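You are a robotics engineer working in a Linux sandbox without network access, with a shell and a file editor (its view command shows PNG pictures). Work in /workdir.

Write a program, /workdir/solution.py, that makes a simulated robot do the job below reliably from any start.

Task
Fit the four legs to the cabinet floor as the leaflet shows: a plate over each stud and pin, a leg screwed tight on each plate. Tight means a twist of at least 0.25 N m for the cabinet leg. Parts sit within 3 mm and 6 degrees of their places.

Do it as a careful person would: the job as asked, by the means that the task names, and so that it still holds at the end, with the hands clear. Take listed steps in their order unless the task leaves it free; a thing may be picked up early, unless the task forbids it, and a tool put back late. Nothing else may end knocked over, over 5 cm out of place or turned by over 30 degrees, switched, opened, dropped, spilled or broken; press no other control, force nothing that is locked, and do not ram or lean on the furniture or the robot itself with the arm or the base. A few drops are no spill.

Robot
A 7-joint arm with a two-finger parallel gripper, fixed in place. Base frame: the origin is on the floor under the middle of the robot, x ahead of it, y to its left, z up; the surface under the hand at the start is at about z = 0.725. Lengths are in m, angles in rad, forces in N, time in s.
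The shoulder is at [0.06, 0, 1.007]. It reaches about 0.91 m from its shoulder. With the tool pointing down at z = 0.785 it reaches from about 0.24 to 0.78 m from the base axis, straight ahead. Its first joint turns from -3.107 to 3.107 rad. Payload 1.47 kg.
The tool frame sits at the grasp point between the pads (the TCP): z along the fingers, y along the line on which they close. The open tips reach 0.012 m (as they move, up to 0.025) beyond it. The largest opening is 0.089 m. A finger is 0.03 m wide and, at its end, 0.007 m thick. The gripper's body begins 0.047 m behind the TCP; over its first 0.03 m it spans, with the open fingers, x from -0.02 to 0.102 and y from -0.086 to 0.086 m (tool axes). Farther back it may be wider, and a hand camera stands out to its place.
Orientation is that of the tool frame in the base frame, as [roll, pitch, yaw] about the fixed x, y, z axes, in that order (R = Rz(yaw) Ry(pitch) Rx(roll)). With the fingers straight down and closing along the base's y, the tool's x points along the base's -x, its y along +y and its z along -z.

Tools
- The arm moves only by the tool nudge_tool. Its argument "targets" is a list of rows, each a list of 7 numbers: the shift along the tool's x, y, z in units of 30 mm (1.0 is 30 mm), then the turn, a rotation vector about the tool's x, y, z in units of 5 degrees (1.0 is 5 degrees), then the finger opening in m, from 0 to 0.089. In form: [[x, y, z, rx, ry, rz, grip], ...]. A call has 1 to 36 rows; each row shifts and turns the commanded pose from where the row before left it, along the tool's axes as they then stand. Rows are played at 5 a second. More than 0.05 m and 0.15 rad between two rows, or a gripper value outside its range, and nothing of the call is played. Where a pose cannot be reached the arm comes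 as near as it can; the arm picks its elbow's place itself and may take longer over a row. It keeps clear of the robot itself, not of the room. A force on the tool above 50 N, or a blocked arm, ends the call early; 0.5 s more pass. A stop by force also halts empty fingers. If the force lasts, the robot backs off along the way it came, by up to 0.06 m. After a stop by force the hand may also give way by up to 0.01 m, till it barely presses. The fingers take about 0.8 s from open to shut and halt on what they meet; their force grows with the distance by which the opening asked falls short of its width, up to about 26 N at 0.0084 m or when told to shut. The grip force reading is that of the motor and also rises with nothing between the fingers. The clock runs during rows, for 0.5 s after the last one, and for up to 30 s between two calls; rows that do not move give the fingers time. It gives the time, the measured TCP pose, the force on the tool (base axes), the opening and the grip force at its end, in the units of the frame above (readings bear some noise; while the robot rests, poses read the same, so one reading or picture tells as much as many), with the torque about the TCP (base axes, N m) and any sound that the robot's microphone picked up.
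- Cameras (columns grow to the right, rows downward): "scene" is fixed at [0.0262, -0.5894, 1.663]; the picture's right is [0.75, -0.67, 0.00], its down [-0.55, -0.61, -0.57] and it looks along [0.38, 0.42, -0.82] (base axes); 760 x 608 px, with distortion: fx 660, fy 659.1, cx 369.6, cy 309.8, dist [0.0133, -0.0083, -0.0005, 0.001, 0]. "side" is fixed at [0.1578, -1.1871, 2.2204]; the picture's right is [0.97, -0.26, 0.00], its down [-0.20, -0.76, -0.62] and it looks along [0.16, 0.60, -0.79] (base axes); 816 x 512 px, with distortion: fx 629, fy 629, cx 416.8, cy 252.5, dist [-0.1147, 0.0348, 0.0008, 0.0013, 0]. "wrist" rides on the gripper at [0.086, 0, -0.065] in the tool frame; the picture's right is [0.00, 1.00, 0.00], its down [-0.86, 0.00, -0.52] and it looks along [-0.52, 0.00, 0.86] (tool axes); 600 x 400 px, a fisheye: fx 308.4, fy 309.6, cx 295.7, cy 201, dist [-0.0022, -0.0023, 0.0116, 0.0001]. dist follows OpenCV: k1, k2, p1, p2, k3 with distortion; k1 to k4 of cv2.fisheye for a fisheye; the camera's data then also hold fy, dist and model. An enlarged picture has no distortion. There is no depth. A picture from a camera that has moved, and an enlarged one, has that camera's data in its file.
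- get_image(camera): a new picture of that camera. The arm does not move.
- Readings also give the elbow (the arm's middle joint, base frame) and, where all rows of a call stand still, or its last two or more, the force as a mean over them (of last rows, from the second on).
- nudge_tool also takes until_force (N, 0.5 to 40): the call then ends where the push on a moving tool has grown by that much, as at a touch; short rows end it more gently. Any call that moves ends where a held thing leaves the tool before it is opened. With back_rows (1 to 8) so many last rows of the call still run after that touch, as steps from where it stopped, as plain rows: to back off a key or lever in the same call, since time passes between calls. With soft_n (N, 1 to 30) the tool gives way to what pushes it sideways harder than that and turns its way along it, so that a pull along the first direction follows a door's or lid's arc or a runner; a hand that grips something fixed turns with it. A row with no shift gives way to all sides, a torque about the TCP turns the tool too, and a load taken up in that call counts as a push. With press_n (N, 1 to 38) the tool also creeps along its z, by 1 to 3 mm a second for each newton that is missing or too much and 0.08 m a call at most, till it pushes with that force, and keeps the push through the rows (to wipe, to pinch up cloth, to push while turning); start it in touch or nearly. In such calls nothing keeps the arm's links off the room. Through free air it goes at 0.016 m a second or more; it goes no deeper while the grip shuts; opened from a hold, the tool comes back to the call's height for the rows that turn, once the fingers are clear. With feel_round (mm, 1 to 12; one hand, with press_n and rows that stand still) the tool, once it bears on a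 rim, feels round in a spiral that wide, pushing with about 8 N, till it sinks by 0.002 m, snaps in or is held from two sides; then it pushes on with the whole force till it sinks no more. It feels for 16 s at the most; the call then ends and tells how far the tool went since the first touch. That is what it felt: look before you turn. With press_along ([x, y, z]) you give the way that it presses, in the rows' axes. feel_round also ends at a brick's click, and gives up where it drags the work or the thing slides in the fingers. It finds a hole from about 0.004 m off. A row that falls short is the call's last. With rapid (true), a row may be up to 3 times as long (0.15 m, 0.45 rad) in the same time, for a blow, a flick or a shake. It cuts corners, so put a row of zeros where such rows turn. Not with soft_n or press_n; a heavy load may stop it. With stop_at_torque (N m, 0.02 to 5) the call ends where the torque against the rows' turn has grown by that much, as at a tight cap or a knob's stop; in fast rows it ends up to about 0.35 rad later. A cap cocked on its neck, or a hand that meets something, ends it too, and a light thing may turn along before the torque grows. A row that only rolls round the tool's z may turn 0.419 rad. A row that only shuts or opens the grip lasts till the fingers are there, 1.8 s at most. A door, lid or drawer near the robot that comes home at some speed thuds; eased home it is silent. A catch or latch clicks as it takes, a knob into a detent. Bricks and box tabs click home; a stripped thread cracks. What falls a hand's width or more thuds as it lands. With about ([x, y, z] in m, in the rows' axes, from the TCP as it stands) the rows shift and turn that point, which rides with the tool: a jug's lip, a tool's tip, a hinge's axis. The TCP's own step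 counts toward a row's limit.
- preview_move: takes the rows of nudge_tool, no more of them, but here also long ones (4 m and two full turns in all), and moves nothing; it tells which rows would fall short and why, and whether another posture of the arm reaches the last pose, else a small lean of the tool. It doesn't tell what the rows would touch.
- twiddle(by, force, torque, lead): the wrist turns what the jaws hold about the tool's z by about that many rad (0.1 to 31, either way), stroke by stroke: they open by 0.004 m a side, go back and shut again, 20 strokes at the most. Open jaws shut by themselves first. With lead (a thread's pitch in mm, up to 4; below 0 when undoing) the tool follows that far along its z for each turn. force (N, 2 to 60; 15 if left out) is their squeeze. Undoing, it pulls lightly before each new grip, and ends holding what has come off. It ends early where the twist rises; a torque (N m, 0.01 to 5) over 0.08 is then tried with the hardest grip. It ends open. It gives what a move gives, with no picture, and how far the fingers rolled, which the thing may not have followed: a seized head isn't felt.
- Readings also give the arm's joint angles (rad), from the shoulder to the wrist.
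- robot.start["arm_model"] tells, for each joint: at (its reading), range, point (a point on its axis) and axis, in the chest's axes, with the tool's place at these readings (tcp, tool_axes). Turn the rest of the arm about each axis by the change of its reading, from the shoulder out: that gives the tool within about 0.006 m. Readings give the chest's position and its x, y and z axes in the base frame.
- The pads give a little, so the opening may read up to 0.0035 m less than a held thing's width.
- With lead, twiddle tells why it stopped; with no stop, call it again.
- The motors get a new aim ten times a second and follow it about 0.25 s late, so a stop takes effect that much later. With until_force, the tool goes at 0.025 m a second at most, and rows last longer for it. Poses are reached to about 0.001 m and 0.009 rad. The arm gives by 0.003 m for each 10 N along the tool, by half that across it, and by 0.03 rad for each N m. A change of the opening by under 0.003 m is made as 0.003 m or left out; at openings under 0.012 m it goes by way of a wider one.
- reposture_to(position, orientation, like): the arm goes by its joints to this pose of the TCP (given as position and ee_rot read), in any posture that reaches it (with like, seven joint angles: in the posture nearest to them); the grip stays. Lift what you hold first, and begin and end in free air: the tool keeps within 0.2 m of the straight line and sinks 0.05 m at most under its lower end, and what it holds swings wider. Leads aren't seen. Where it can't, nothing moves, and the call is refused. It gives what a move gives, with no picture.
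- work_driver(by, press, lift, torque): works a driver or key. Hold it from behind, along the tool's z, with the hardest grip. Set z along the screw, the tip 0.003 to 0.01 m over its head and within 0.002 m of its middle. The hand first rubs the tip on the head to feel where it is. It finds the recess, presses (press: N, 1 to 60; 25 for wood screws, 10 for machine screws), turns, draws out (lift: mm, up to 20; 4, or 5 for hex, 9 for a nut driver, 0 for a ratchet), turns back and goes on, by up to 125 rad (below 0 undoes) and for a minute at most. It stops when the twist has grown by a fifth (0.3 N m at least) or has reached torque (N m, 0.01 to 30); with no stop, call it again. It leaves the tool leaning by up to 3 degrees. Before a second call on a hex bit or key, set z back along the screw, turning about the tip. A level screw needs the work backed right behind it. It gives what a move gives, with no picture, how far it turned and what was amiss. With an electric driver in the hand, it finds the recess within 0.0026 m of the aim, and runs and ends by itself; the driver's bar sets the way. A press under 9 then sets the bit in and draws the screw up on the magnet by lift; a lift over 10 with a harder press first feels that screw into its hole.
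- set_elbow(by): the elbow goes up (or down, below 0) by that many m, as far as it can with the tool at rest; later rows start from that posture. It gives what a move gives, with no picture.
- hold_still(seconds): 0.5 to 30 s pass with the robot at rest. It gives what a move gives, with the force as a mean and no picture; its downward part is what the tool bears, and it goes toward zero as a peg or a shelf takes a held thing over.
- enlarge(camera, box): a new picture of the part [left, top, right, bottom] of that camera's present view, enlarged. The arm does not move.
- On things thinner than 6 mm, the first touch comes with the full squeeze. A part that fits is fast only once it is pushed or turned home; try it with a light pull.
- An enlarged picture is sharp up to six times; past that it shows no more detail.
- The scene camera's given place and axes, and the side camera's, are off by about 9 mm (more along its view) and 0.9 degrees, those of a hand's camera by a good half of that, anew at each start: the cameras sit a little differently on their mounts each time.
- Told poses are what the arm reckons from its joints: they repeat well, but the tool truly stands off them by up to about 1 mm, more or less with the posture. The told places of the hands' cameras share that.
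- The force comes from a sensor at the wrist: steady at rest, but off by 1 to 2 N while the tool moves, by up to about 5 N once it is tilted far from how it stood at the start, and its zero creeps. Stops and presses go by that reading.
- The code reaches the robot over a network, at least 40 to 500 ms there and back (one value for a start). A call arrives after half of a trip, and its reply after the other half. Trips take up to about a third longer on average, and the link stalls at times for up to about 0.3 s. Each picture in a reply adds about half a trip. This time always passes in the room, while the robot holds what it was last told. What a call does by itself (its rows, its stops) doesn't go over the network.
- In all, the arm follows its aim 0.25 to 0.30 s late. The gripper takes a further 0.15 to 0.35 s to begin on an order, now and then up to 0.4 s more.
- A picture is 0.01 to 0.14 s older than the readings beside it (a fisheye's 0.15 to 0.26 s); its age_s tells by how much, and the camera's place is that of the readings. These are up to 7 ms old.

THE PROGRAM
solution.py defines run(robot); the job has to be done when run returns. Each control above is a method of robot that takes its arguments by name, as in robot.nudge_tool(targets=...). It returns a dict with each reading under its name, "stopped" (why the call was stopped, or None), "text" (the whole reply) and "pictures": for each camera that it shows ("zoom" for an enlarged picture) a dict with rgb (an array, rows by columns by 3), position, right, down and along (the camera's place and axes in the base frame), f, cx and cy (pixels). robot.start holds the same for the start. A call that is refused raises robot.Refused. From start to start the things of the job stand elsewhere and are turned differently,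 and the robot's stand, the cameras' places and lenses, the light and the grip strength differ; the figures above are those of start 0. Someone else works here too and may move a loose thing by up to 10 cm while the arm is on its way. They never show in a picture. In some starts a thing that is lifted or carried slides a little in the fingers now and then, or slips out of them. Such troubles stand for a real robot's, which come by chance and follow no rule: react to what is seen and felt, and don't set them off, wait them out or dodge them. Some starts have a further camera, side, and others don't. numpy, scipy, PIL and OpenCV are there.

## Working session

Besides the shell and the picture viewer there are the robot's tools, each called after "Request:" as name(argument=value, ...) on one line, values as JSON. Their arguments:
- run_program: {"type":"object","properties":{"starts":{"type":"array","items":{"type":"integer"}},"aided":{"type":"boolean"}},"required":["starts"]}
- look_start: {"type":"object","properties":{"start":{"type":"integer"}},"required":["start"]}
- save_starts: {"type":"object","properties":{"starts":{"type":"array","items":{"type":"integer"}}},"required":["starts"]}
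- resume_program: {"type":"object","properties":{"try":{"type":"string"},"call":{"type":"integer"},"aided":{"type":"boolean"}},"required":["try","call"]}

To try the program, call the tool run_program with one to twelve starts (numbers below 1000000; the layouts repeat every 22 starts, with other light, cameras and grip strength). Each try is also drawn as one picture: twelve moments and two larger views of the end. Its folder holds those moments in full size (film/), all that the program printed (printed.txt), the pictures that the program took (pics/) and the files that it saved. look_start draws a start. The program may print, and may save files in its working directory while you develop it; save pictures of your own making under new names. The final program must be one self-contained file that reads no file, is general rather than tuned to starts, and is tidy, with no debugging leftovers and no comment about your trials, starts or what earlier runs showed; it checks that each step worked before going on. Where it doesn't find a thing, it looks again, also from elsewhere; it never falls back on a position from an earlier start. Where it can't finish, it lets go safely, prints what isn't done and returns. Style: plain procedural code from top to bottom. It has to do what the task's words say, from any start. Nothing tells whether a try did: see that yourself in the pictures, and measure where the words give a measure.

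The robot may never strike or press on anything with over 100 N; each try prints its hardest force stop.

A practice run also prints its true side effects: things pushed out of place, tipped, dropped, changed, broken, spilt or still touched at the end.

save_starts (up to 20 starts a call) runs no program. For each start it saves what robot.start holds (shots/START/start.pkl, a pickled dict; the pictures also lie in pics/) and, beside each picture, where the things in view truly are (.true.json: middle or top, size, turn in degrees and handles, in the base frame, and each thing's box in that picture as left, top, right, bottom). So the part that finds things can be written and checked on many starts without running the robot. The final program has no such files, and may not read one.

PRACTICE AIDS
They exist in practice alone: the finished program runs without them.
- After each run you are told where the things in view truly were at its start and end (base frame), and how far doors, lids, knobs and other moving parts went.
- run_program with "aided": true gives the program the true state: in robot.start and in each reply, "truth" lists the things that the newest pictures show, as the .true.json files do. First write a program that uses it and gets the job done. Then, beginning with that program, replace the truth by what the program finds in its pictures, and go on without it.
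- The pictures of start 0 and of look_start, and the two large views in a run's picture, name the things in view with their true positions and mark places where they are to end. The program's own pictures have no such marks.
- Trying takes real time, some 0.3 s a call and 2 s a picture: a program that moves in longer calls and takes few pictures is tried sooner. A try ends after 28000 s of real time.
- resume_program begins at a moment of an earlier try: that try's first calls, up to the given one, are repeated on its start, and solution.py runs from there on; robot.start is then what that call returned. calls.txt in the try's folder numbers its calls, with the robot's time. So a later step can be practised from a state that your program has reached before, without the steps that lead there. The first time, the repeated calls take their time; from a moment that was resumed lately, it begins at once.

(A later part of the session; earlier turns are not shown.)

View /workdir/view/scene_0.png

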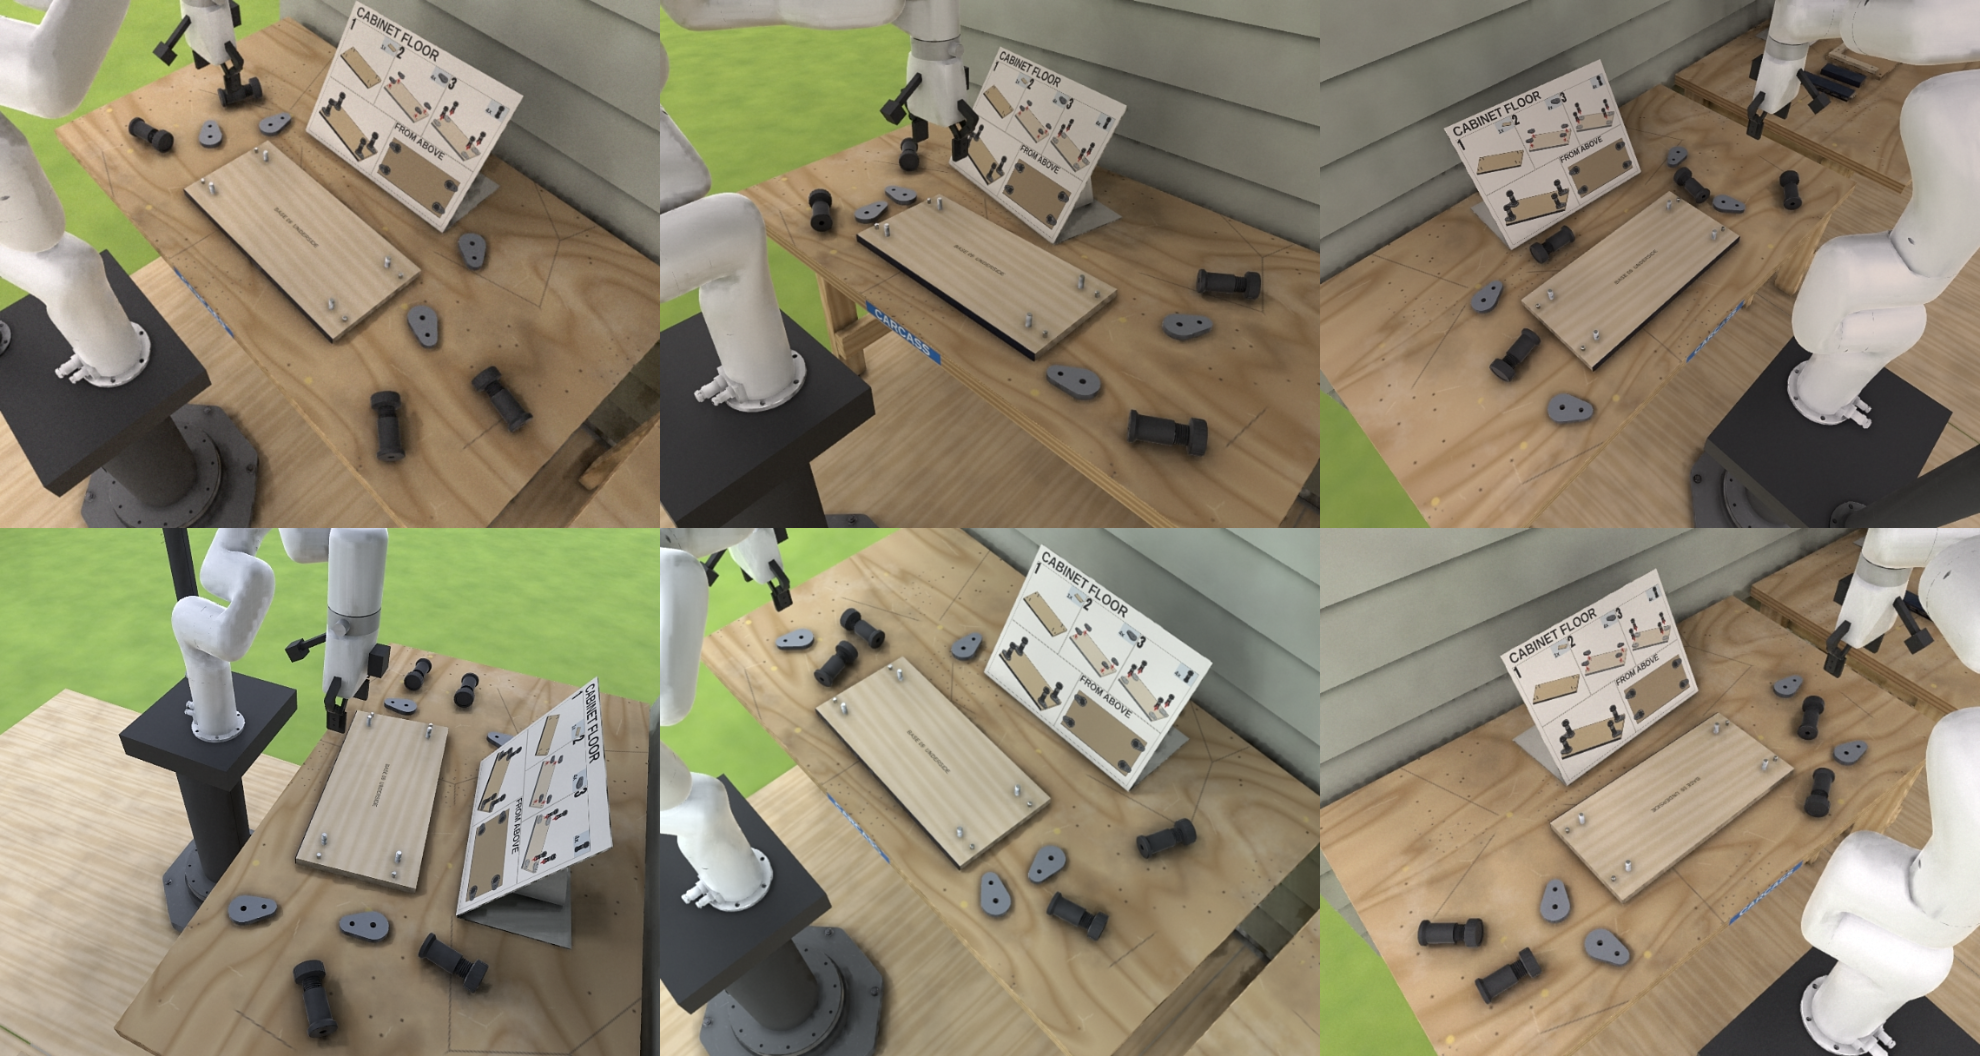

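View /workdir/view/scene_6.png

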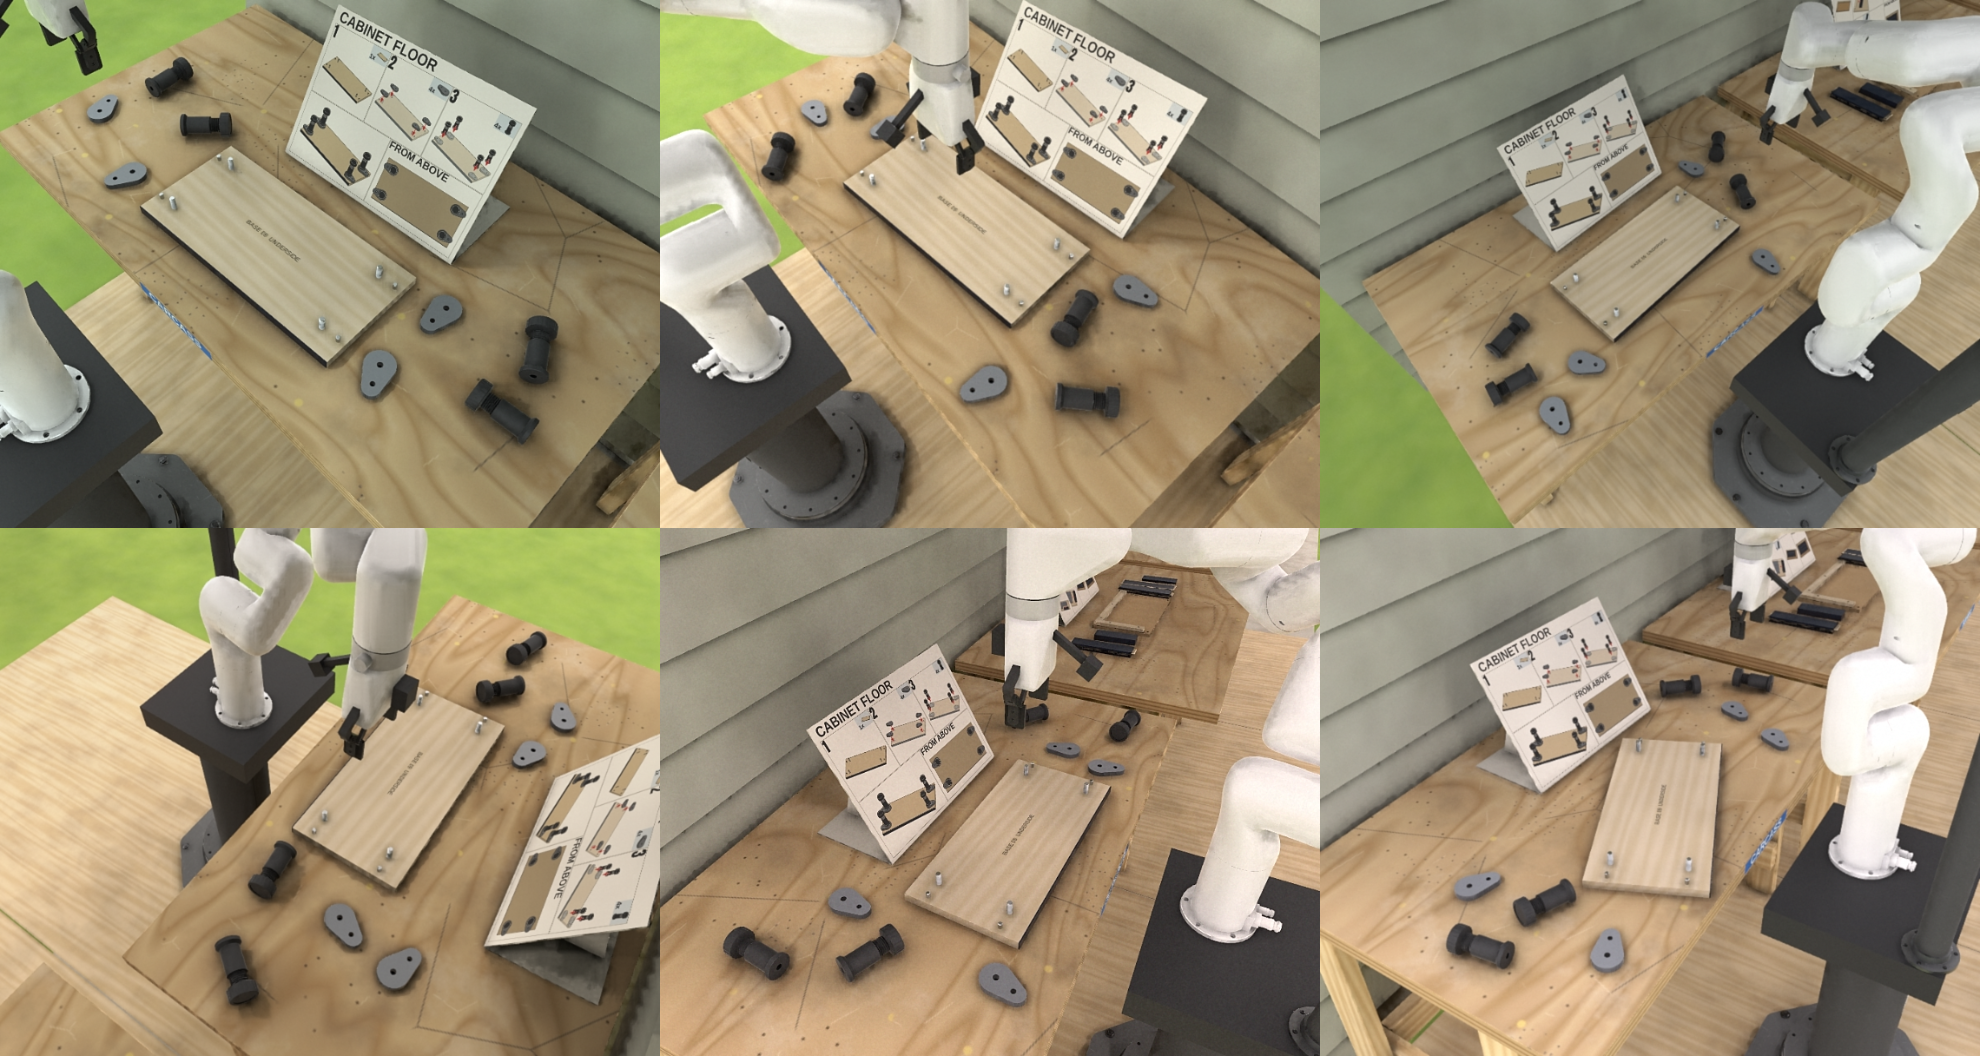

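View /workdir/view/scene_12.png

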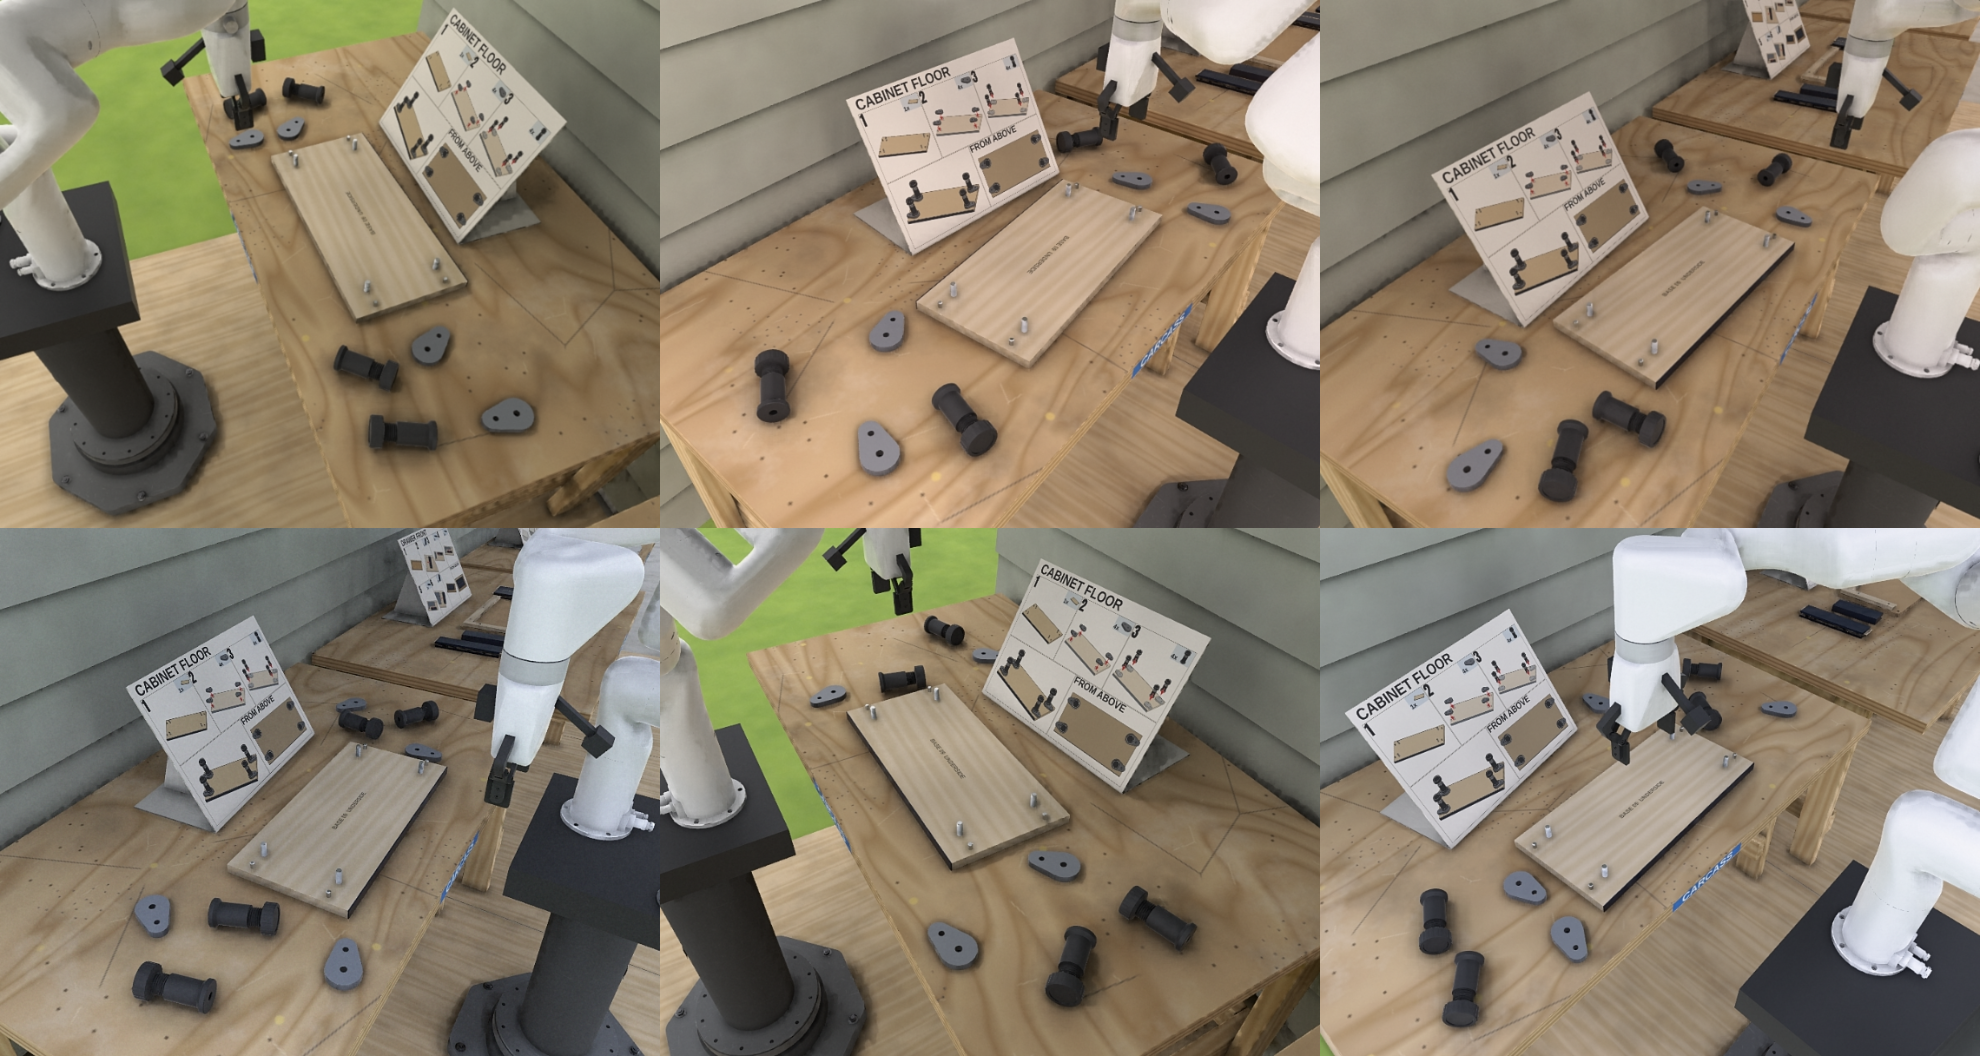

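```bash
cd /workdir; python3 -c "
import json,pickle
for i in range(20):
    d=pickle.load(open(f'shots/{i}/start.pkl','rb'))
    T={}
    for c in ['scene','wrist','side']:
        try:
            for t in json.load(open(f'shots/{i}/pics/000_{c}.true.json'))['things']: T[(t['name'],tuple(t['centre']))]=t
        except Exception as e: print(e)
    print(i,d['position'],d['ee_rot'],d['chest position'],d['joint angles'],list(d['pictures']),d['pictures']['scene']['position'], d['arm_model']['point'][0])
    for t in T.values(): print('   ',t['name'],t['centre'],t['size'],t['yaw'],t['tilt'],t['foot_top_z'])
"
```

```text
0 [0.4834, 0.2266, 0.99] [3.142, 0.0, 3.141] [0.0001, -0.0002, 1.007] [0.367, 0.021, 0.126, 1.95, -0.002, 1.171, -2.649] ['scene', 'wrist', 'side'] [ 0.0262 -0.5894  1.663 ] [0.06, 0.0, 0.0]
    cabinet floor panel [0.48, 0.01, 0.747] [0.48, 0.23, 0.045] -90.0 0 [0.725, 0.77]
    leg plate [0.651, 0.293, 0.731] [0.085, 0.054, 0.012] -1.0 0 [0.725, 0.737]
    leg plate [0.514, 0.366, 0.731] [0.085, 0.054, 0.012] 56.0 0 [0.725, 0.737]
    leg plate [0.514, -0.316, 0.731] [0.085, 0.054, 0.012] -122.0 0 [0.725, 0.737]
    leg plate [0.712, -0.262, 0.731] [0.085, 0.054, 0.012] -133.0 0 [0.725, 0.737]
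    cabinet leg [0.4, 0.436, 0.749] [0.05, 0.05, 0.1] 103.0 88 [0.722, 0.776]
    cabinet leg [0.327, -0.408, 0.749] [0.05, 0.05, 0.1] -129.0 88 [0.722, 0.776]
    cabinet leg [0.501, -0.499, 0.749] [0.05, 0.05, 0.1] -101.0 88 [0.722, 0.776]
    cabinet leg [0.644, 0.422, 0.749] [0.05, 0.05, 0.1] 162.0 88 [0.722, 0.776]
    leaflet [0.793, 0.023, 0.858] [0.42, 0.193, 0.265] -88.0 0 [0.725, 0.99]
1 [0.4618, 0.0262, 0.9855] [-3.141, 0.0, -3.141] [0.0001, -0.0, 1.0069] [1.58, 1.073, -2.014, 2.149, 0.918, 1.625, 2.44] ['scene', 'wrist', 'side'] [-0.1469 -0.665   1.4235] [0.06, 0.0, 0.0]
    cabinet floor panel [0.504, -0.025, 0.747] [0.48, 0.23, 0.045] -91.0 0 [0.725, 0.77]
    leg plate [0.571, 0.29, 0.731] [0.085, 0.054, 0.012] 96.0 0 [0.725, 0.737]
    leg plate [0.48, 0.277, 0.731] [0.085, 0.054, 0.012] 7.0 0 [0.725, 0.737]
    leg plate [0.393, -0.335, 0.731] [0.085, 0.054, 0.012] 108.0 0 [0.725, 0.737]
    leg plate [0.629, -0.402, 0.731] [0.085, 0.054, 0.012] -38.0 0 [0.725, 0.737]
    cabinet leg [0.697, 0.403, 0.749] [0.05, 0.05, 0.1] 49.0 88 [0.722, 0.776]
    cabinet leg [0.393, -0.492, 0.749] [0.05, 0.05, 0.1] 121.0 88 [0.722, 0.776]
    cabinet leg [0.762, -0.405, 0.749] [0.05, 0.05, 0.1] 123.0 88 [0.722, 0.776]
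    cabinet leg [0.391, 0.337, 0.749] [0.05, 0.05, 0.1] -123.0 88 [0.722, 0.776]
    leaflet [0.804, 0.099, 0.858] [0.42, 0.193, 0.265] -103.0 0 [0.725, 0.99]
2 [0.4447, -0.2959, 1.0031] [3.141, 0.002, -3.14] [-0.0001, 0.0002, 1.0068] [-0.74, 0.03, 0.086, 1.902, -0.002, 1.21, 2.487] ['scene', 'wrist', 'side'] [0.061  0.5001 1.597 ] [0.06, 0.0, 0.0]
    cabinet floor panel [0.52, 0.021, 0.747] [0.48, 0.23, 0.045] -91.0 0 [0.725, 0.77]
    leg plate [0.706, 0.3, 0.731] [0.085, 0.054, 0.012] -72.0 0 [0.725, 0.737]
    leg plate [0.382, 0.346, 0.731] [0.085, 0.054, 0.012] -145.0 0 [0.725, 0.737]
    leg plate [0.493, -0.296, 0.731] [0.085, 0.054, 0.012] -158.0 0 [0.725, 0.737]
    leg plate [0.718, -0.349, 0.731] [0.085, 0.054, 0.012] 109.0 0 [0.725, 0.737]
    cabinet leg [0.538, 0.348, 0.749] [0.05, 0.05, 0.1] -77.0 88 [0.722, 0.776]
    cabinet leg [0.599, -0.271, 0.749] [0.05, 0.05, 0.1] 166.0 88 [0.722, 0.776]
    cabinet leg [0.4, -0.433, 0.749] [0.05, 0.05, 0.1] 128.0 88 [0.722, 0.776]
    cabinet leg [0.707, 0.112, 0.749] [0.05, 0.05, 0.1] -91.0 88 [0.722, 0.776]
3 [0.4422, -0.1362, 1.0102] [3.142, 0.0, -3.14] [0.0, -0.0002, 1.0069] [-1.813, -0.789, 1.11, 2.114, 0.693, 1.477, 2.206] ['scene', 'wrist', 'side'] [ 0.6838 -0.7675  1.5145] [0.06, 0.0, 0.0]
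    cabinet floor panel [0.487, -0.021, 0.747] [0.48, 0.23, 0.045] -82.0 0 [0.725, 0.77]
    leg plate [0.7, 0.252, 0.731] [0.085, 0.054, 0.012] 170.0 0 [0.725, 0.737]
    leg plate [0.429, 0.281, 0.731] [0.085, 0.054, 0.012] -176.0 0 [0.725, 0.737]
    leg plate [0.385, -0.399, 0.731] [0.085, 0.054, 0.012] 30.0 0 [0.725, 0.737]
    leg plate [0.575, -0.346, 0.731] [0.085, 0.054, 0.012] -159.0 0 [0.725, 0.737]
    cabinet leg [0.433, 0.414, 0.749] [0.05, 0.05, 0.1] 89.0 88 [0.722, 0.776]
    cabinet leg [0.555, -0.5, 0.749] [0.05, 0.05, 0.1] -51.0 88 [0.722, 0.776]
    cabinet leg [0.729, -0.354, 0.749] [0.05, 0.05, 0.1] 167.0 88 [0.722, 0.776]
    cabinet leg [0.57, 0.398, 0.749] [0.05, 0.05, 0.1] 93.0 88 [0.722, 0.776]
    leaflet [0.784, -0.038, 0.858] [0.42, 0.193, 0.265] -83.0 0 [0.725, 0.99]
4 [0.3838, 0.2584, 1.058] [3.142, 0.0, -3.142] [0.0, 0.0001, 1.0071] [0.724, -0.222, -0.045, 2.014, -0.01, 1.349, -2.459] ['scene', 'wrist', 'side'] [ 0.0083 -0.6904  1.9404] [0.06, 0.0, 0.0]
    cabinet floor panel [0.499, -0.014, 0.747] [0.48, 0.23, 0.045] -92.0 0 [0.725, 0.77]
    leg plate [0.756, 0.158, 0.731] [0.085, 0.054, 0.012] 9.0 0 [0.725, 0.737]
    leg plate [0.475, 0.429, 0.731] [0.085, 0.054, 0.012] 156.0 0 [0.725, 0.737]
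    leg plate [0.389, -0.328, 0.731] [0.085, 0.054, 0.012] 61.0 0 [0.725, 0.737]
    leg plate [0.501, -0.35, 0.731] [0.085, 0.054, 0.012] -172.0 0 [0.725, 0.737]
    cabinet leg [0.495, 0.296, 0.749] [0.05, 0.05, 0.1] -163.0 88 [0.722, 0.776]
    cabinet leg [0.465, -0.462, 0.749] [0.05, 0.05, 0.1] 107.0 88 [0.722, 0.776]
    cabinet leg [0.7, -0.466, 0.749] [0.05, 0.05, 0.1] 159.0 88 [0.722, 0.776]
    cabinet leg [0.603, 0.342, 0.749] [0.05, 0.05, 0.1] -84.0 88 [0.722, 0.776]
5 [0.4149, -0.336, 1.0676] [-3.142, 0.0, -3.142] [-0.0, -0.0001, 1.007] [-1.253, 0.037, 0.506, 1.714, -0.017, 1.396, 2.398] ['scene', 'wrist', 'side'] [0.0353 0.4292 1.6936] [0.06, 0.0, 0.0]
    cabinet floor panel [0.561, -0.093, 0.747] [0.48, 0.23, 0.045] 91.0 0 [0.725, 0.77]
    leg plate [0.524, 0.237, 0.731] [0.085, 0.054, 0.012] -34.0 0 [0.725, 0.737]
    leg plate [0.389, 0.219, 0.731] [0.085, 0.054, 0.012] -161.0 0 [0.725, 0.737]
    leg plate [0.41, -0.478, 0.731] [0.085, 0.054, 0.012] -97.0 0 [0.725, 0.737]
    leg plate [0.644, -0.536, 0.731] [0.085, 0.054, 0.012] -88.0 0 [0.725, 0.737]
    cabinet leg [0.45, 0.379, 0.749] [0.05, 0.05, 0.1] 84.0 88 [0.722, 0.776]
    cabinet leg [0.528, -0.475, 0.749] [0.05, 0.05, 0.1] 122.0 88 [0.722, 0.776]
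    cabinet leg [0.373, -0.323, 0.749] [0.05, 0.05, 0.1] -60.0 88 [0.722, 0.776]
    cabinet leg [0.579, 0.416, 0.749] [0.05, 0.05, 0.1] 50.0 88 [0.722, 0.776]
6 [0.3771, 0.2682, 1.0709] [-3.142, 0.0, -3.141] [-0.0002, -0.0, 1.0069] [0.75, -0.216, -0.044, 1.972, -0.01, 1.386, -2.431] ['scene', 'wrist', 'side'] [ 0.0625 -0.5776  1.6524] [0.06, 0.0, 0.0]
    cabinet floor panel [0.514, 0.002, 0.747] [0.48, 0.23, 0.045] -87.0 0 [0.725, 0.77]
    leg plate [0.502, 0.536, 0.731] [0.085, 0.054, 0.012] 26.0 0 [0.725, 0.737]
    leg plate [0.419, 0.332, 0.731] [0.085, 0.054, 0.012] 168.0 0 [0.725, 0.737]
    leg plate [0.457, -0.308, 0.731] [0.085, 0.054, 0.012] -156.0 0 [0.725, 0.737]
    leg plate [0.616, -0.306, 0.731] [0.085, 0.054, 0.012] 180.0 0 [0.725, 0.737]
    cabinet leg [0.617, 0.325, 0.749] [0.05, 0.05, 0.1] 135.0 88 [0.722, 0.776]
    cabinet leg [0.54, -0.485, 0.749] [0.05, 0.05, 0.1] -85.0 88 [0.722, 0.776]
    cabinet leg [0.668, -0.462, 0.749] [0.05, 0.05, 0.1] -153.0 88 [0.722, 0.776]
    cabinet leg [0.655, 0.506, 0.749] [0.05, 0.05, 0.1] -176.0 88 [0.722, 0.776]
7 [0.4607, -0.0455, 1.0088] [-3.142, 0.0, -3.14] [-0.0002, 0.0001, 1.007] [-1.635, -0.878, 1.107, 2.117, 0.759, 1.534, 2.375] ['scene', 'wrist', 'side'] [ 0.0976 -0.5576  1.6338] [0.06, 0.0, 0.0]
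    cabinet floor panel [0.523, 0.002, 0.747] [0.48, 0.23, 0.045] -84.0 0 [0.725, 0.77]
    leg plate [0.452, 0.46, 0.731] [0.085, 0.054, 0.012] -97.0 0 [0.725, 0.737]
    leg plate [0.553, 0.315, 0.731] [0.085, 0.054, 0.012] 175.0 0 [0.725, 0.737]
    leg plate [0.326, -0.303, 0.731] [0.085, 0.054, 0.012] 169.0 0 [0.725, 0.737]
    leg plate [0.665, -0.343, 0.731] [0.085, 0.054, 0.012] -74.0 0 [0.725, 0.737]
    cabinet leg [0.312, 0.374, 0.749] [0.05, 0.05, 0.1] -134.0 88 [0.722, 0.776]
    cabinet leg [0.438, -0.434, 0.749] [0.05, 0.05, 0.1] 134.0 88 [0.722, 0.776]
    cabinet leg [0.532, -0.314, 0.749] [0.05, 0.05, 0.1] 18.0 88 [0.722, 0.776]
    cabinet leg [0.557, 0.431, 0.749] [0.05, 0.05, 0.1] -142.0 88 [0.722, 0.776]
    leaflet [0.81, -0.021, 0.858] [0.42, 0.193, 0.265] -83.0 0 [0.725, 0.99]
8 [0.4777, -0.2391, 0.9804] [-3.141, 0.0, -3.141] [-0.0002, 0.0001, 1.007] [-0.279, 0.031, -0.244, 1.967, 0.009, 1.145, 2.615] ['scene', 'wrist', 'side'] [0.0024 0.6274 1.6725] [0.06, 0.0, 0.0]
    cabinet floor panel [0.539, 0.125, 0.747] [0.48, 0.23, 0.045] -85.0 0 [0.725, 0.77]
    leg plate [0.401, 0.435, 0.731] [0.085, 0.054, 0.012] -142.0 0 [0.725, 0.737]
    leg plate [0.35, 0.553, 0.731] [0.085, 0.054, 0.012] 174.0 0 [0.725, 0.737]
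    leg plate [0.323, -0.089, 0.731] [0.085, 0.054, 0.012] 172.0 0 [0.725, 0.737]
    leg plate [0.709, -0.196, 0.731] [0.085, 0.054, 0.012] 16.0 0 [0.725, 0.737]
    cabinet leg [0.463, 0.586, 0.749] [0.05, 0.05, 0.1] -98.0 88 [0.722, 0.776]
    cabinet leg [0.713, -0.314, 0.749] [0.05, 0.05, 0.1] -51.0 88 [0.722, 0.776]
    cabinet leg [0.526, -0.222, 0.749] [0.05, 0.05, 0.1] 151.0 88 [0.722, 0.776]
    cabinet leg [0.569, 0.533, 0.749] [0.05, 0.05, 0.1] 105.0 88 [0.722, 0.776]
9 [0.4451, -0.1271, 1.0216] [3.138, -0.002, -3.141] [0.0, -0.0, 1.007] [-1.81, -0.803, 1.096, 2.084, 0.696, 1.52, 2.22] ['scene', 'wrist', 'side'] [ 0.711  -0.6516  1.6481] [0.06, 0.0, 0.0]
    cabinet floor panel [0.45, 0.044, 0.747] [0.48, 0.23, 0.045] -90.0 0 [0.725, 0.77]
    leg plate [0.656, 0.394, 0.731] [0.085, 0.054, 0.012] 117.0 0 [0.725, 0.737]
    leg plate [0.637, 0.243, 0.731] [0.085, 0.054, 0.012] -106.0 0 [0.725, 0.737]
    leg plate [0.526, -0.304, 0.731] [0.085, 0.054, 0.012] -24.0 0 [0.725, 0.737]
    leg plate [0.642, -0.313, 0.731] [0.085, 0.054, 0.012] 72.0 0 [0.725, 0.737]
    cabinet leg [0.508, 0.38, 0.749] [0.05, 0.05, 0.1] 50.0 88 [0.722, 0.776]
    cabinet leg [0.425, -0.473, 0.749] [0.05, 0.05, 0.1] 145.0 88 [0.722, 0.776]
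    cabinet leg [0.364, -0.292, 0.749] [0.05, 0.05, 0.1] 98.0 88 [0.722, 0.776]
    cabinet leg [0.502, 0.549, 0.749] [0.05, 0.05, 0.1] 75.0 88 [0.722, 0.776]
    leaflet [0.82, 0.017, 0.858] [0.42, 0.193, 0.265] -85.0 0 [0.725, 0.99]
10 [0.4254, 0.0126, 1.0693] [3.141, 0.0, -3.142] [-0.0001, 0.0, 1.0069] [1.368, -0.803, -0.895, 2.082, -0.597, 1.623, -2.524] ['scene', 'wrist', 'side'] [0.1496 0.7588 1.5102] [0.06, 0.0, 0.0]
    cabinet floor panel [0.448, -0.038, 0.747] [0.48, 0.23, 0.045] -93.0 0 [0.725, 0.77]
    leg plate [0.654, 0.25, 0.731] [0.085, 0.054, 0.012] 176.0 0 [0.725, 0.737]
    leg plate [0.34, 0.282, 0.731] [0.085, 0.054, 0.012] 163.0 0 [0.725, 0.737]
    leg plate [0.354, -0.351, 0.731] [0.085, 0.054, 0.012] -165.0 0 [0.725, 0.737]
    leg plate [0.473, -0.384, 0.731] [0.085, 0.054, 0.012] 9.0 0 [0.725, 0.737]
    cabinet leg [0.553, 0.331, 0.749] [0.05, 0.05, 0.1] 65.0 88 [0.722, 0.776]
    cabinet leg [0.357, -0.532, 0.749] [0.05, 0.05, 0.1] -98.0 88 [0.722, 0.776]
    cabinet leg [0.602, -0.474, 0.749] [0.05, 0.05, 0.1] -127.0 88 [0.722, 0.776]
    cabinet leg [0.718, 0.41, 0.749] [0.05, 0.05, 0.1] 175.0 88 [0.722, 0.776]
    leaflet [0.725, -0.083, 0.858] [0.42, 0.193, 0.265] -93.0 0 [0.725, 0.99]
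11 [0.4493, -0.2889, 1.004] [3.142, 0.0, 3.141] [0.0001, 0.0001, 1.0069] [-0.602, 0.028, -0.037, 1.901, 0.002, 1.211, 2.501] ['scene', 'wrist', 'side'] [-0.1256  1.0555  1.6421] [0.06, 0.0, 0.0]
    cabinet floor panel [0.462, 0.054, 0.747] [0.48, 0.23, 0.045] -66.0 0 [0.725, 0.77]
    leg plate [0.632, 0.417, 0.731] [0.085, 0.054, 0.012] -119.0 0 [0.725, 0.737]
    leg plate [0.344, 0.423, 0.731] [0.085, 0.054, 0.012] -64.0 0 [0.725, 0.737]
    leg plate [0.363, -0.307, 0.731] [0.085, 0.054, 0.012] 144.0 0 [0.725, 0.737]
    leg plate [0.501, -0.378, 0.731] [0.085, 0.054, 0.012] 149.0 0 [0.725, 0.737]
    cabinet leg [0.516, 0.535, 0.749] [0.05, 0.05, 0.1] -170.0 88 [0.722, 0.776]
    cabinet leg [0.519, -0.516, 0.749] [0.05, 0.05, 0.1] -170.0 88 [0.722, 0.776]
    cabinet leg [0.666, -0.393, 0.749] [0.05, 0.05, 0.1] 42.0 88 [0.722, 0.776]
    cabinet leg [0.489, 0.402, 0.749] [0.05, 0.05, 0.1] -111.0 88 [0.722, 0.776]
    leaflet [0.795, -0.078, 0.858] [0.42, 0.193, 0.265] -93.0 0 [0.725, 0.99]
12 [0.4274, 0.0033, 1.01] [-3.14, 0.002, 3.142] [-0.0002, 0.0003, 1.0071] [1.375, -0.885, -0.986, 2.231, -0.705, 1.52, -2.487] ['scene', 'wrist', 'side'] [ 0.2783 -0.796   1.5675] [0.06, 0.0, 0.0]
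    cabinet floor panel [0.642, -0.066, 0.747] [0.48, 0.23, 0.045] 91.0 0 [0.725, 0.77]
    leg plate [0.603, 0.264, 0.731] [0.085, 0.054, 0.012] 38.0 0 [0.725, 0.737]
    leg plate [0.487, 0.259, 0.731] [0.085, 0.054, 0.012] -172.0 0 [0.725, 0.737]
    leg plate [0.689, -0.56, 0.731] [0.085, 0.054, 0.012] 174.0 0 [0.725, 0.737]
    leg plate [0.639, -0.399, 0.731] [0.085, 0.054, 0.012] 29.0 0 [0.725, 0.737]
    cabinet leg [0.519, 0.378, 0.749] [0.05, 0.05, 0.1] 17.0 88 [0.722, 0.776]
    cabinet leg [0.509, -0.408, 0.749] [0.05, 0.05, 0.1] 136.0 88 [0.722, 0.776]
    cabinet leg [0.516, -0.532, 0.749] [0.05, 0.05, 0.1] -24.0 88 [0.722, 0.776]
    cabinet leg [0.672, 0.377, 0.749] [0.05, 0.05, 0.1] -38.0 88 [0.722, 0.776]
13 [0.4599, -0.0539, 0.9675] [-3.142, 0.0, -3.136] [0.0001, 0.0001, 1.007] [-1.656, -0.899, 1.178, 2.203, 0.817, 1.443, 2.33] ['scene', 'wrist', 'side'] [-0.0105  0.8637  1.4703] [0.06, 0.0, 0.0]
    cabinet floor panel [0.497, 0.088, 0.747] [0.48, 0.23, 0.045] 94.0 0 [0.725, 0.77]
    leg plate [0.586, 0.405, 0.731] [0.085, 0.054, 0.012] -61.0 0 [0.725, 0.737]
    leg plate [0.436, 0.569, 0.731] [0.085, 0.054, 0.012] -23.0 0 [0.725, 0.737]
    leg plate [0.339, -0.242, 0.731] [0.085, 0.054, 0.012] 12.0 0 [0.725, 0.737]
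    leg plate [0.52, -0.252, 0.731] [0.085, 0.054, 0.012] 25.0 0 [0.725, 0.737]
    cabinet leg [0.619, 0.603, 0.749] [0.05, 0.05, 0.1] 146.0 88 [0.722, 0.776]
    cabinet leg [0.393, -0.405, 0.749] [0.05, 0.05, 0.1] 131.0 88 [0.722, 0.776]
    cabinet leg [0.692, -0.303, 0.749] [0.05, 0.05, 0.1] -117.0 88 [0.722, 0.776]
    cabinet leg [0.368, 0.466, 0.749] [0.05, 0.05, 0.1] -16.0 88 [0.722, 0.776]
    leaflet [0.776, 0.021, 0.858] [0.42, 0.193, 0.265] -95.0 0 [0.725, 0.99]
14 [0.2929, -0.2644, 0.9693] [3.142, 0.0, 3.142] [-0.0, 0.0001, 1.007] [-0.857, -0.398, 0.009, 2.424, 0.003, 1.115, 2.29] ['scene', 'wrist', 'side'] [0.1088 0.798  1.4366] [0.06, 0.0, 0.0]
    cabinet floor panel [0.472, 0.034, 0.747] [0.48, 0.23, 0.045] -97.0 0 [0.725, 0.77]
    leg plate [0.535, 0.533, 0.731] [0.085, 0.054, 0.012] -97.0 0 [0.725, 0.737]
    leg plate [0.654, 0.36, 0.731] [0.085, 0.054, 0.012] 6.0 0 [0.725, 0.737]
    leg plate [0.367, -0.3, 0.731] [0.085, 0.054, 0.012] 169.0 0 [0.725, 0.737]
    leg plate [0.599, -0.315, 0.731] [0.085, 0.054, 0.012] -148.0 0 [0.725, 0.737]
    cabinet leg [0.388, 0.369, 0.749] [0.05, 0.05, 0.1] 1.0 88 [0.722, 0.776]
    cabinet leg [0.474, -0.454, 0.749] [0.05, 0.05, 0.1] 85.0 88 [0.722, 0.776]
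    cabinet leg [0.736, -0.383, 0.749] [0.05, 0.05, 0.1] 141.0 88 [0.722, 0.776]
    cabinet leg [0.427, 0.471, 0.749] [0.05, 0.05, 0.1] -66.0 88 [0.722, 0.776]
15 [0.1766, 0.3309, 0.9818] [3.14, 0.0, -3.14] [-0.0002, 0.0001, 1.007] [1.248, -0.415, -0.014, 2.402, -0.007, 1.154, -1.906] ['scene', 'wrist', 'side'] [0.0548 1.0298 1.4185] [0.06, 0.0, 0.0]
    cabinet floor panel [0.471, 0.205, 0.747] [0.48, 0.23, 0.045] -88.0 0 [0.725, 0.77]
    leg plate [0.612, 0.591, 0.731] [0.085, 0.054, 0.012] 144.0 0 [0.725, 0.737]
    leg plate [0.313, 0.526, 0.731] [0.085, 0.054, 0.012] -67.0 0 [0.725, 0.737]
    leg plate [0.435, -0.084, 0.731] [0.085, 0.054, 0.012] -179.0 0 [0.725, 0.737]
    leg plate [0.687, -0.217, 0.731] [0.085, 0.054, 0.012] 60.0 0 [0.725, 0.737]
    cabinet leg [0.483, 0.688, 0.749] [0.05, 0.05, 0.1] -165.0 88 [0.722, 0.776]
    cabinet leg [0.51, -0.219, 0.749] [0.05, 0.05, 0.1] 56.0 88 [0.722, 0.776]
    cabinet leg [0.606, -0.109, 0.749] [0.05, 0.05, 0.1] -10.0 88 [0.722, 0.776]
    cabinet leg [0.48, 0.535, 0.749] [0.05, 0.05, 0.1] 20.0 88 [0.722, 0.776]
16 [0.4586, 0.0613, 1.0087] [3.141, -0.002, 3.14] [-0.0001, -0.0002, 1.007] [1.597, -0.77, -1.101, 2.128, -0.674, 1.459, -2.409] ['scene', 'wrist', 'side'] [ 0.0938 -0.906   1.4761] [0.06, 0.0, 0.0]
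    cabinet floor panel [0.48, -0.09, 0.747] [0.48, 0.23, 0.045] -90.0 0 [0.725, 0.77]
    leg plate [0.752, 0.222, 0.731] [0.085, 0.054, 0.012] -45.0 0 [0.725, 0.737]
    leg plate [0.355, 0.241, 0.731] [0.085, 0.054, 0.012] -165.0 0 [0.725, 0.737]
    leg plate [0.301, -0.457, 0.731] [0.085, 0.054, 0.012] 105.0 0 [0.725, 0.737]
    leg plate [0.514, -0.402, 0.731] [0.085, 0.054, 0.012] 131.0 0 [0.725, 0.737]
    cabinet leg [0.515, 0.2, 0.749] [0.05, 0.05, 0.1] 164.0 88 [0.722, 0.776]
    cabinet leg [0.424, -0.575, 0.749] [0.05, 0.05, 0.1] 40.0 88 [0.722, 0.776]
    cabinet leg [0.576, -0.572, 0.749] [0.05, 0.05, 0.1] -72.0 88 [0.722, 0.776]
    cabinet leg [0.7, 0.362, 0.749] [0.05, 0.05, 0.1] 107.0 88 [0.722, 0.776]
    leaflet [0.785, -0.097, 0.858] [0.42, 0.193, 0.265] -82.0 0 [0.725, 0.99]
17 [0.4433, 0.133, 1.0225] [3.141, 0.0, -3.141] [-0.0, -0.0, 1.0072] [1.637, -0.597, -1.042, 2.107, -0.515, 1.391, -2.36] ['scene', 'wrist', 'side'] [-0.0107  0.5985  1.563 ] [0.06, 0.0, 0.0]
    cabinet floor panel [0.548, 0.025, 0.747] [0.48, 0.23, 0.045] -86.0 0 [0.725, 0.77]
    leg plate [0.55, 0.322, 0.731] [0.085, 0.054, 0.012] -169.0 0 [0.725, 0.737]
    leg plate [0.416, 0.333, 0.731] [0.085, 0.054, 0.012] 162.0 0 [0.725, 0.737]
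    leg plate [0.868, -0.146, 0.731] [0.085, 0.054, 0.012] 2.0 0 [0.725, 0.737]
    leg plate [0.528, -0.436, 0.731] [0.085, 0.054, 0.012] 39.0 0 [0.725, 0.737]
    cabinet leg [0.46, 0.503, 0.749] [0.05, 0.05, 0.1] -42.0 88 [0.722, 0.776]
    cabinet leg [0.758, -0.418, 0.749] [0.05, 0.05, 0.1] -143.0 88 [0.722, 0.776]
    cabinet leg [0.641, -0.286, 0.749] [0.05, 0.05, 0.1] -29.0 88 [0.722, 0.776]
    cabinet leg [0.596, 0.471, 0.749] [0.05, 0.05, 0.1] -30.0 88 [0.722, 0.776]
18 [0.4789, -0.2372, 0.977] [3.141, 0.0, -3.141] [0.0, -0.0002, 1.007] [-0.274, 0.033, -0.246, 1.974, 0.009, 1.134, 2.618] ['scene', 'wrist', 'side'] [0.2402 0.7451 1.6819] [0.06, 0.0, 0.0]
    cabinet floor panel [0.516, 0.122, 0.747] [0.48, 0.23, 0.045] -89.0 0 [0.725, 0.77]
    leg plate [0.716, 0.462, 0.731] [0.085, 0.054, 0.012] -10.0 0 [0.725, 0.737]
    leg plate [0.555, 0.431, 0.731] [0.085, 0.054, 0.012] 82.0 0 [0.725, 0.737]
    leg plate [0.351, -0.234, 0.731] [0.085, 0.054, 0.012] 46.0 0 [0.725, 0.737]
    leg plate [0.739, -0.183, 0.731] [0.085, 0.054, 0.012] -67.0 0 [0.725, 0.737]
    cabinet leg [0.425, 0.536, 0.749] [0.05, 0.05, 0.1] 84.0 88 [0.722, 0.776]
    cabinet leg [0.474, -0.388, 0.749] [0.05, 0.05, 0.1] -10.0 88 [0.722, 0.776]
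    cabinet leg [0.467, -0.243, 0.749] [0.05, 0.05, 0.1] -50.0 88 [0.722, 0.776]
    cabinet leg [0.56, 0.612, 0.749] [0.05, 0.05, 0.1] 76.0 88 [0.722, 0.776]
19 [0.4694, 0.1325, 1.0445] [3.138, 0.0, 3.14] [0.0001, -0.0, 1.0069] [1.682, -0.496, -1.119, 1.976, -0.445, 1.412, -2.45] ['scene', 'wrist', 'side'] [ 0.1857 -0.6481  1.5269] [0.06, 0.0, 0.0]
    cabinet floor panel [0.48, 0.06, 0.747] [0.48, 0.23, 0.045] -90.0 0 [0.725, 0.77]
    leg plate [0.371, 0.526, 0.731] [0.085, 0.054, 0.012] 11.0 0 [0.725, 0.737]
    leg plate [0.399, 0.368, 0.731] [0.085, 0.054, 0.012] -66.0 0 [0.725, 0.737]
    leg plate [0.311, -0.263, 0.731] [0.085, 0.054, 0.012] 102.0 0 [0.725, 0.737]
    leg plate [0.424, -0.292, 0.731] [0.085, 0.054, 0.012] -35.0 0 [0.725, 0.737]
    cabinet leg [0.561, 0.381, 0.749] [0.05, 0.05, 0.1] -23.0 88 [0.722, 0.776]
    cabinet leg [0.533, -0.419, 0.749] [0.05, 0.05, 0.1] 4.0 88 [0.722, 0.776]
    cabinet leg [0.588, -0.306, 0.749] [0.05, 0.05, 0.1] -140.0 88 [0.722, 0.776]
    cabinet leg [0.512, 0.495, 0.749] [0.05, 0.05, 0.1] -95.0 88 [0.722, 0.776]
    leaflet [0.797, 0.173, 0.858] [0.42, 0.193, 0.265] -84.0 0 [0.725, 0.99]
```

```bash
cd /workdir; cat > solution.py <<'EOF'
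import numpy as np, os, sys, time, pickle
from scipy.spatial.transform import Rotation as Rot
def pose(r): return np.array(r['position']), Rot.from_euler('xyz', r['ee_rot']).as_matrix()
def rows_to(p,R,p1,R1,g):
    rv=Rot.from_matrix(R.T@R1).as_rotvec()
    n=int(max(1,np.ceil(np.linalg.norm(p1-p)/0.04),np.ceil(np.linalg.norm(rv)/0.13)))
    out=[]
    for i in range(n):
        Ri=R@Rot.from_rotvec(rv*i/n).as_matrix()
        out.append([*(Ri.T@(p1-p)/n/0.03),*(np.degrees(rv/n)/5),g])
    return [[float(x) for x in r] for r in out]
def down(yaw): return Rot.from_euler('xyz',[np.pi,0,np.pi+yaw]).as_matrix()
def run(robot):
    print(os.getcwd(), os.listdir('.'), os.path.exists('/workdir/shots'), sys.version, os.cpu_count())
    print([a for a in dir(robot) if not a.startswith('_')])
    r=robot.start
    print(r['truth'][:2] if isinstance(r['truth'],list) else r['truth'])
    z=robot.enlarge(camera='scene',box=[340,0,620,280])
    print(z['text'],{k:(v if k!='rgb' else v.shape) for k,v in z['pictures']['zoom'].items()}, list(z))
    def go(p1,R1,g=0.089):
        nonlocal r
        t=time.time()
        r=robot.nudge_tool(targets=rows_to(*pose(r),np.array(p1),R1,g))
        print(time.time()-t, p1, r['text'], list(r), list(r['pictures']))
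    go([0.514,0.366,0.80],down(0))
    z=robot.get_image(camera='wrist'); print(z['text'])
    t=time.time()
    z=robot.enlarge(camera='wrist',box=[200,120,400,320])
    print(time.time()-t,z['text'],{k:(v if k!='rgb' else v.shape) for k,v in z['pictures']['zoom'].items()})
    go([0.40,0.436,0.83],down(0.2))
    z=robot.enlarge(camera='wrist',box=[150,80,450,280])
    go([0.42,0.20,0.83],down(0))
    go([0.42,0.20,0.80],down(0))
    z=robot.enlarge(camera='wrist',box=[230,120,400,260])
    print(robot.preview_move(targets=[[-20,0,0,0,0,0,0.08]]))
    r=robot.reposture_to(position=[0.5,0,0.95],orientation=[3.1416,0,3.1416],like=[0,0,0,2,0,1.2,3])
    print(r['text'])
    r=robot.get_image(camera='wrist')
    z=robot.enlarge(camera='scene',box=[150,0,450,280])
    z=robot.enlarge(camera='side',box=[330,40,480,200])
EOF
```

```text
(no output)
```

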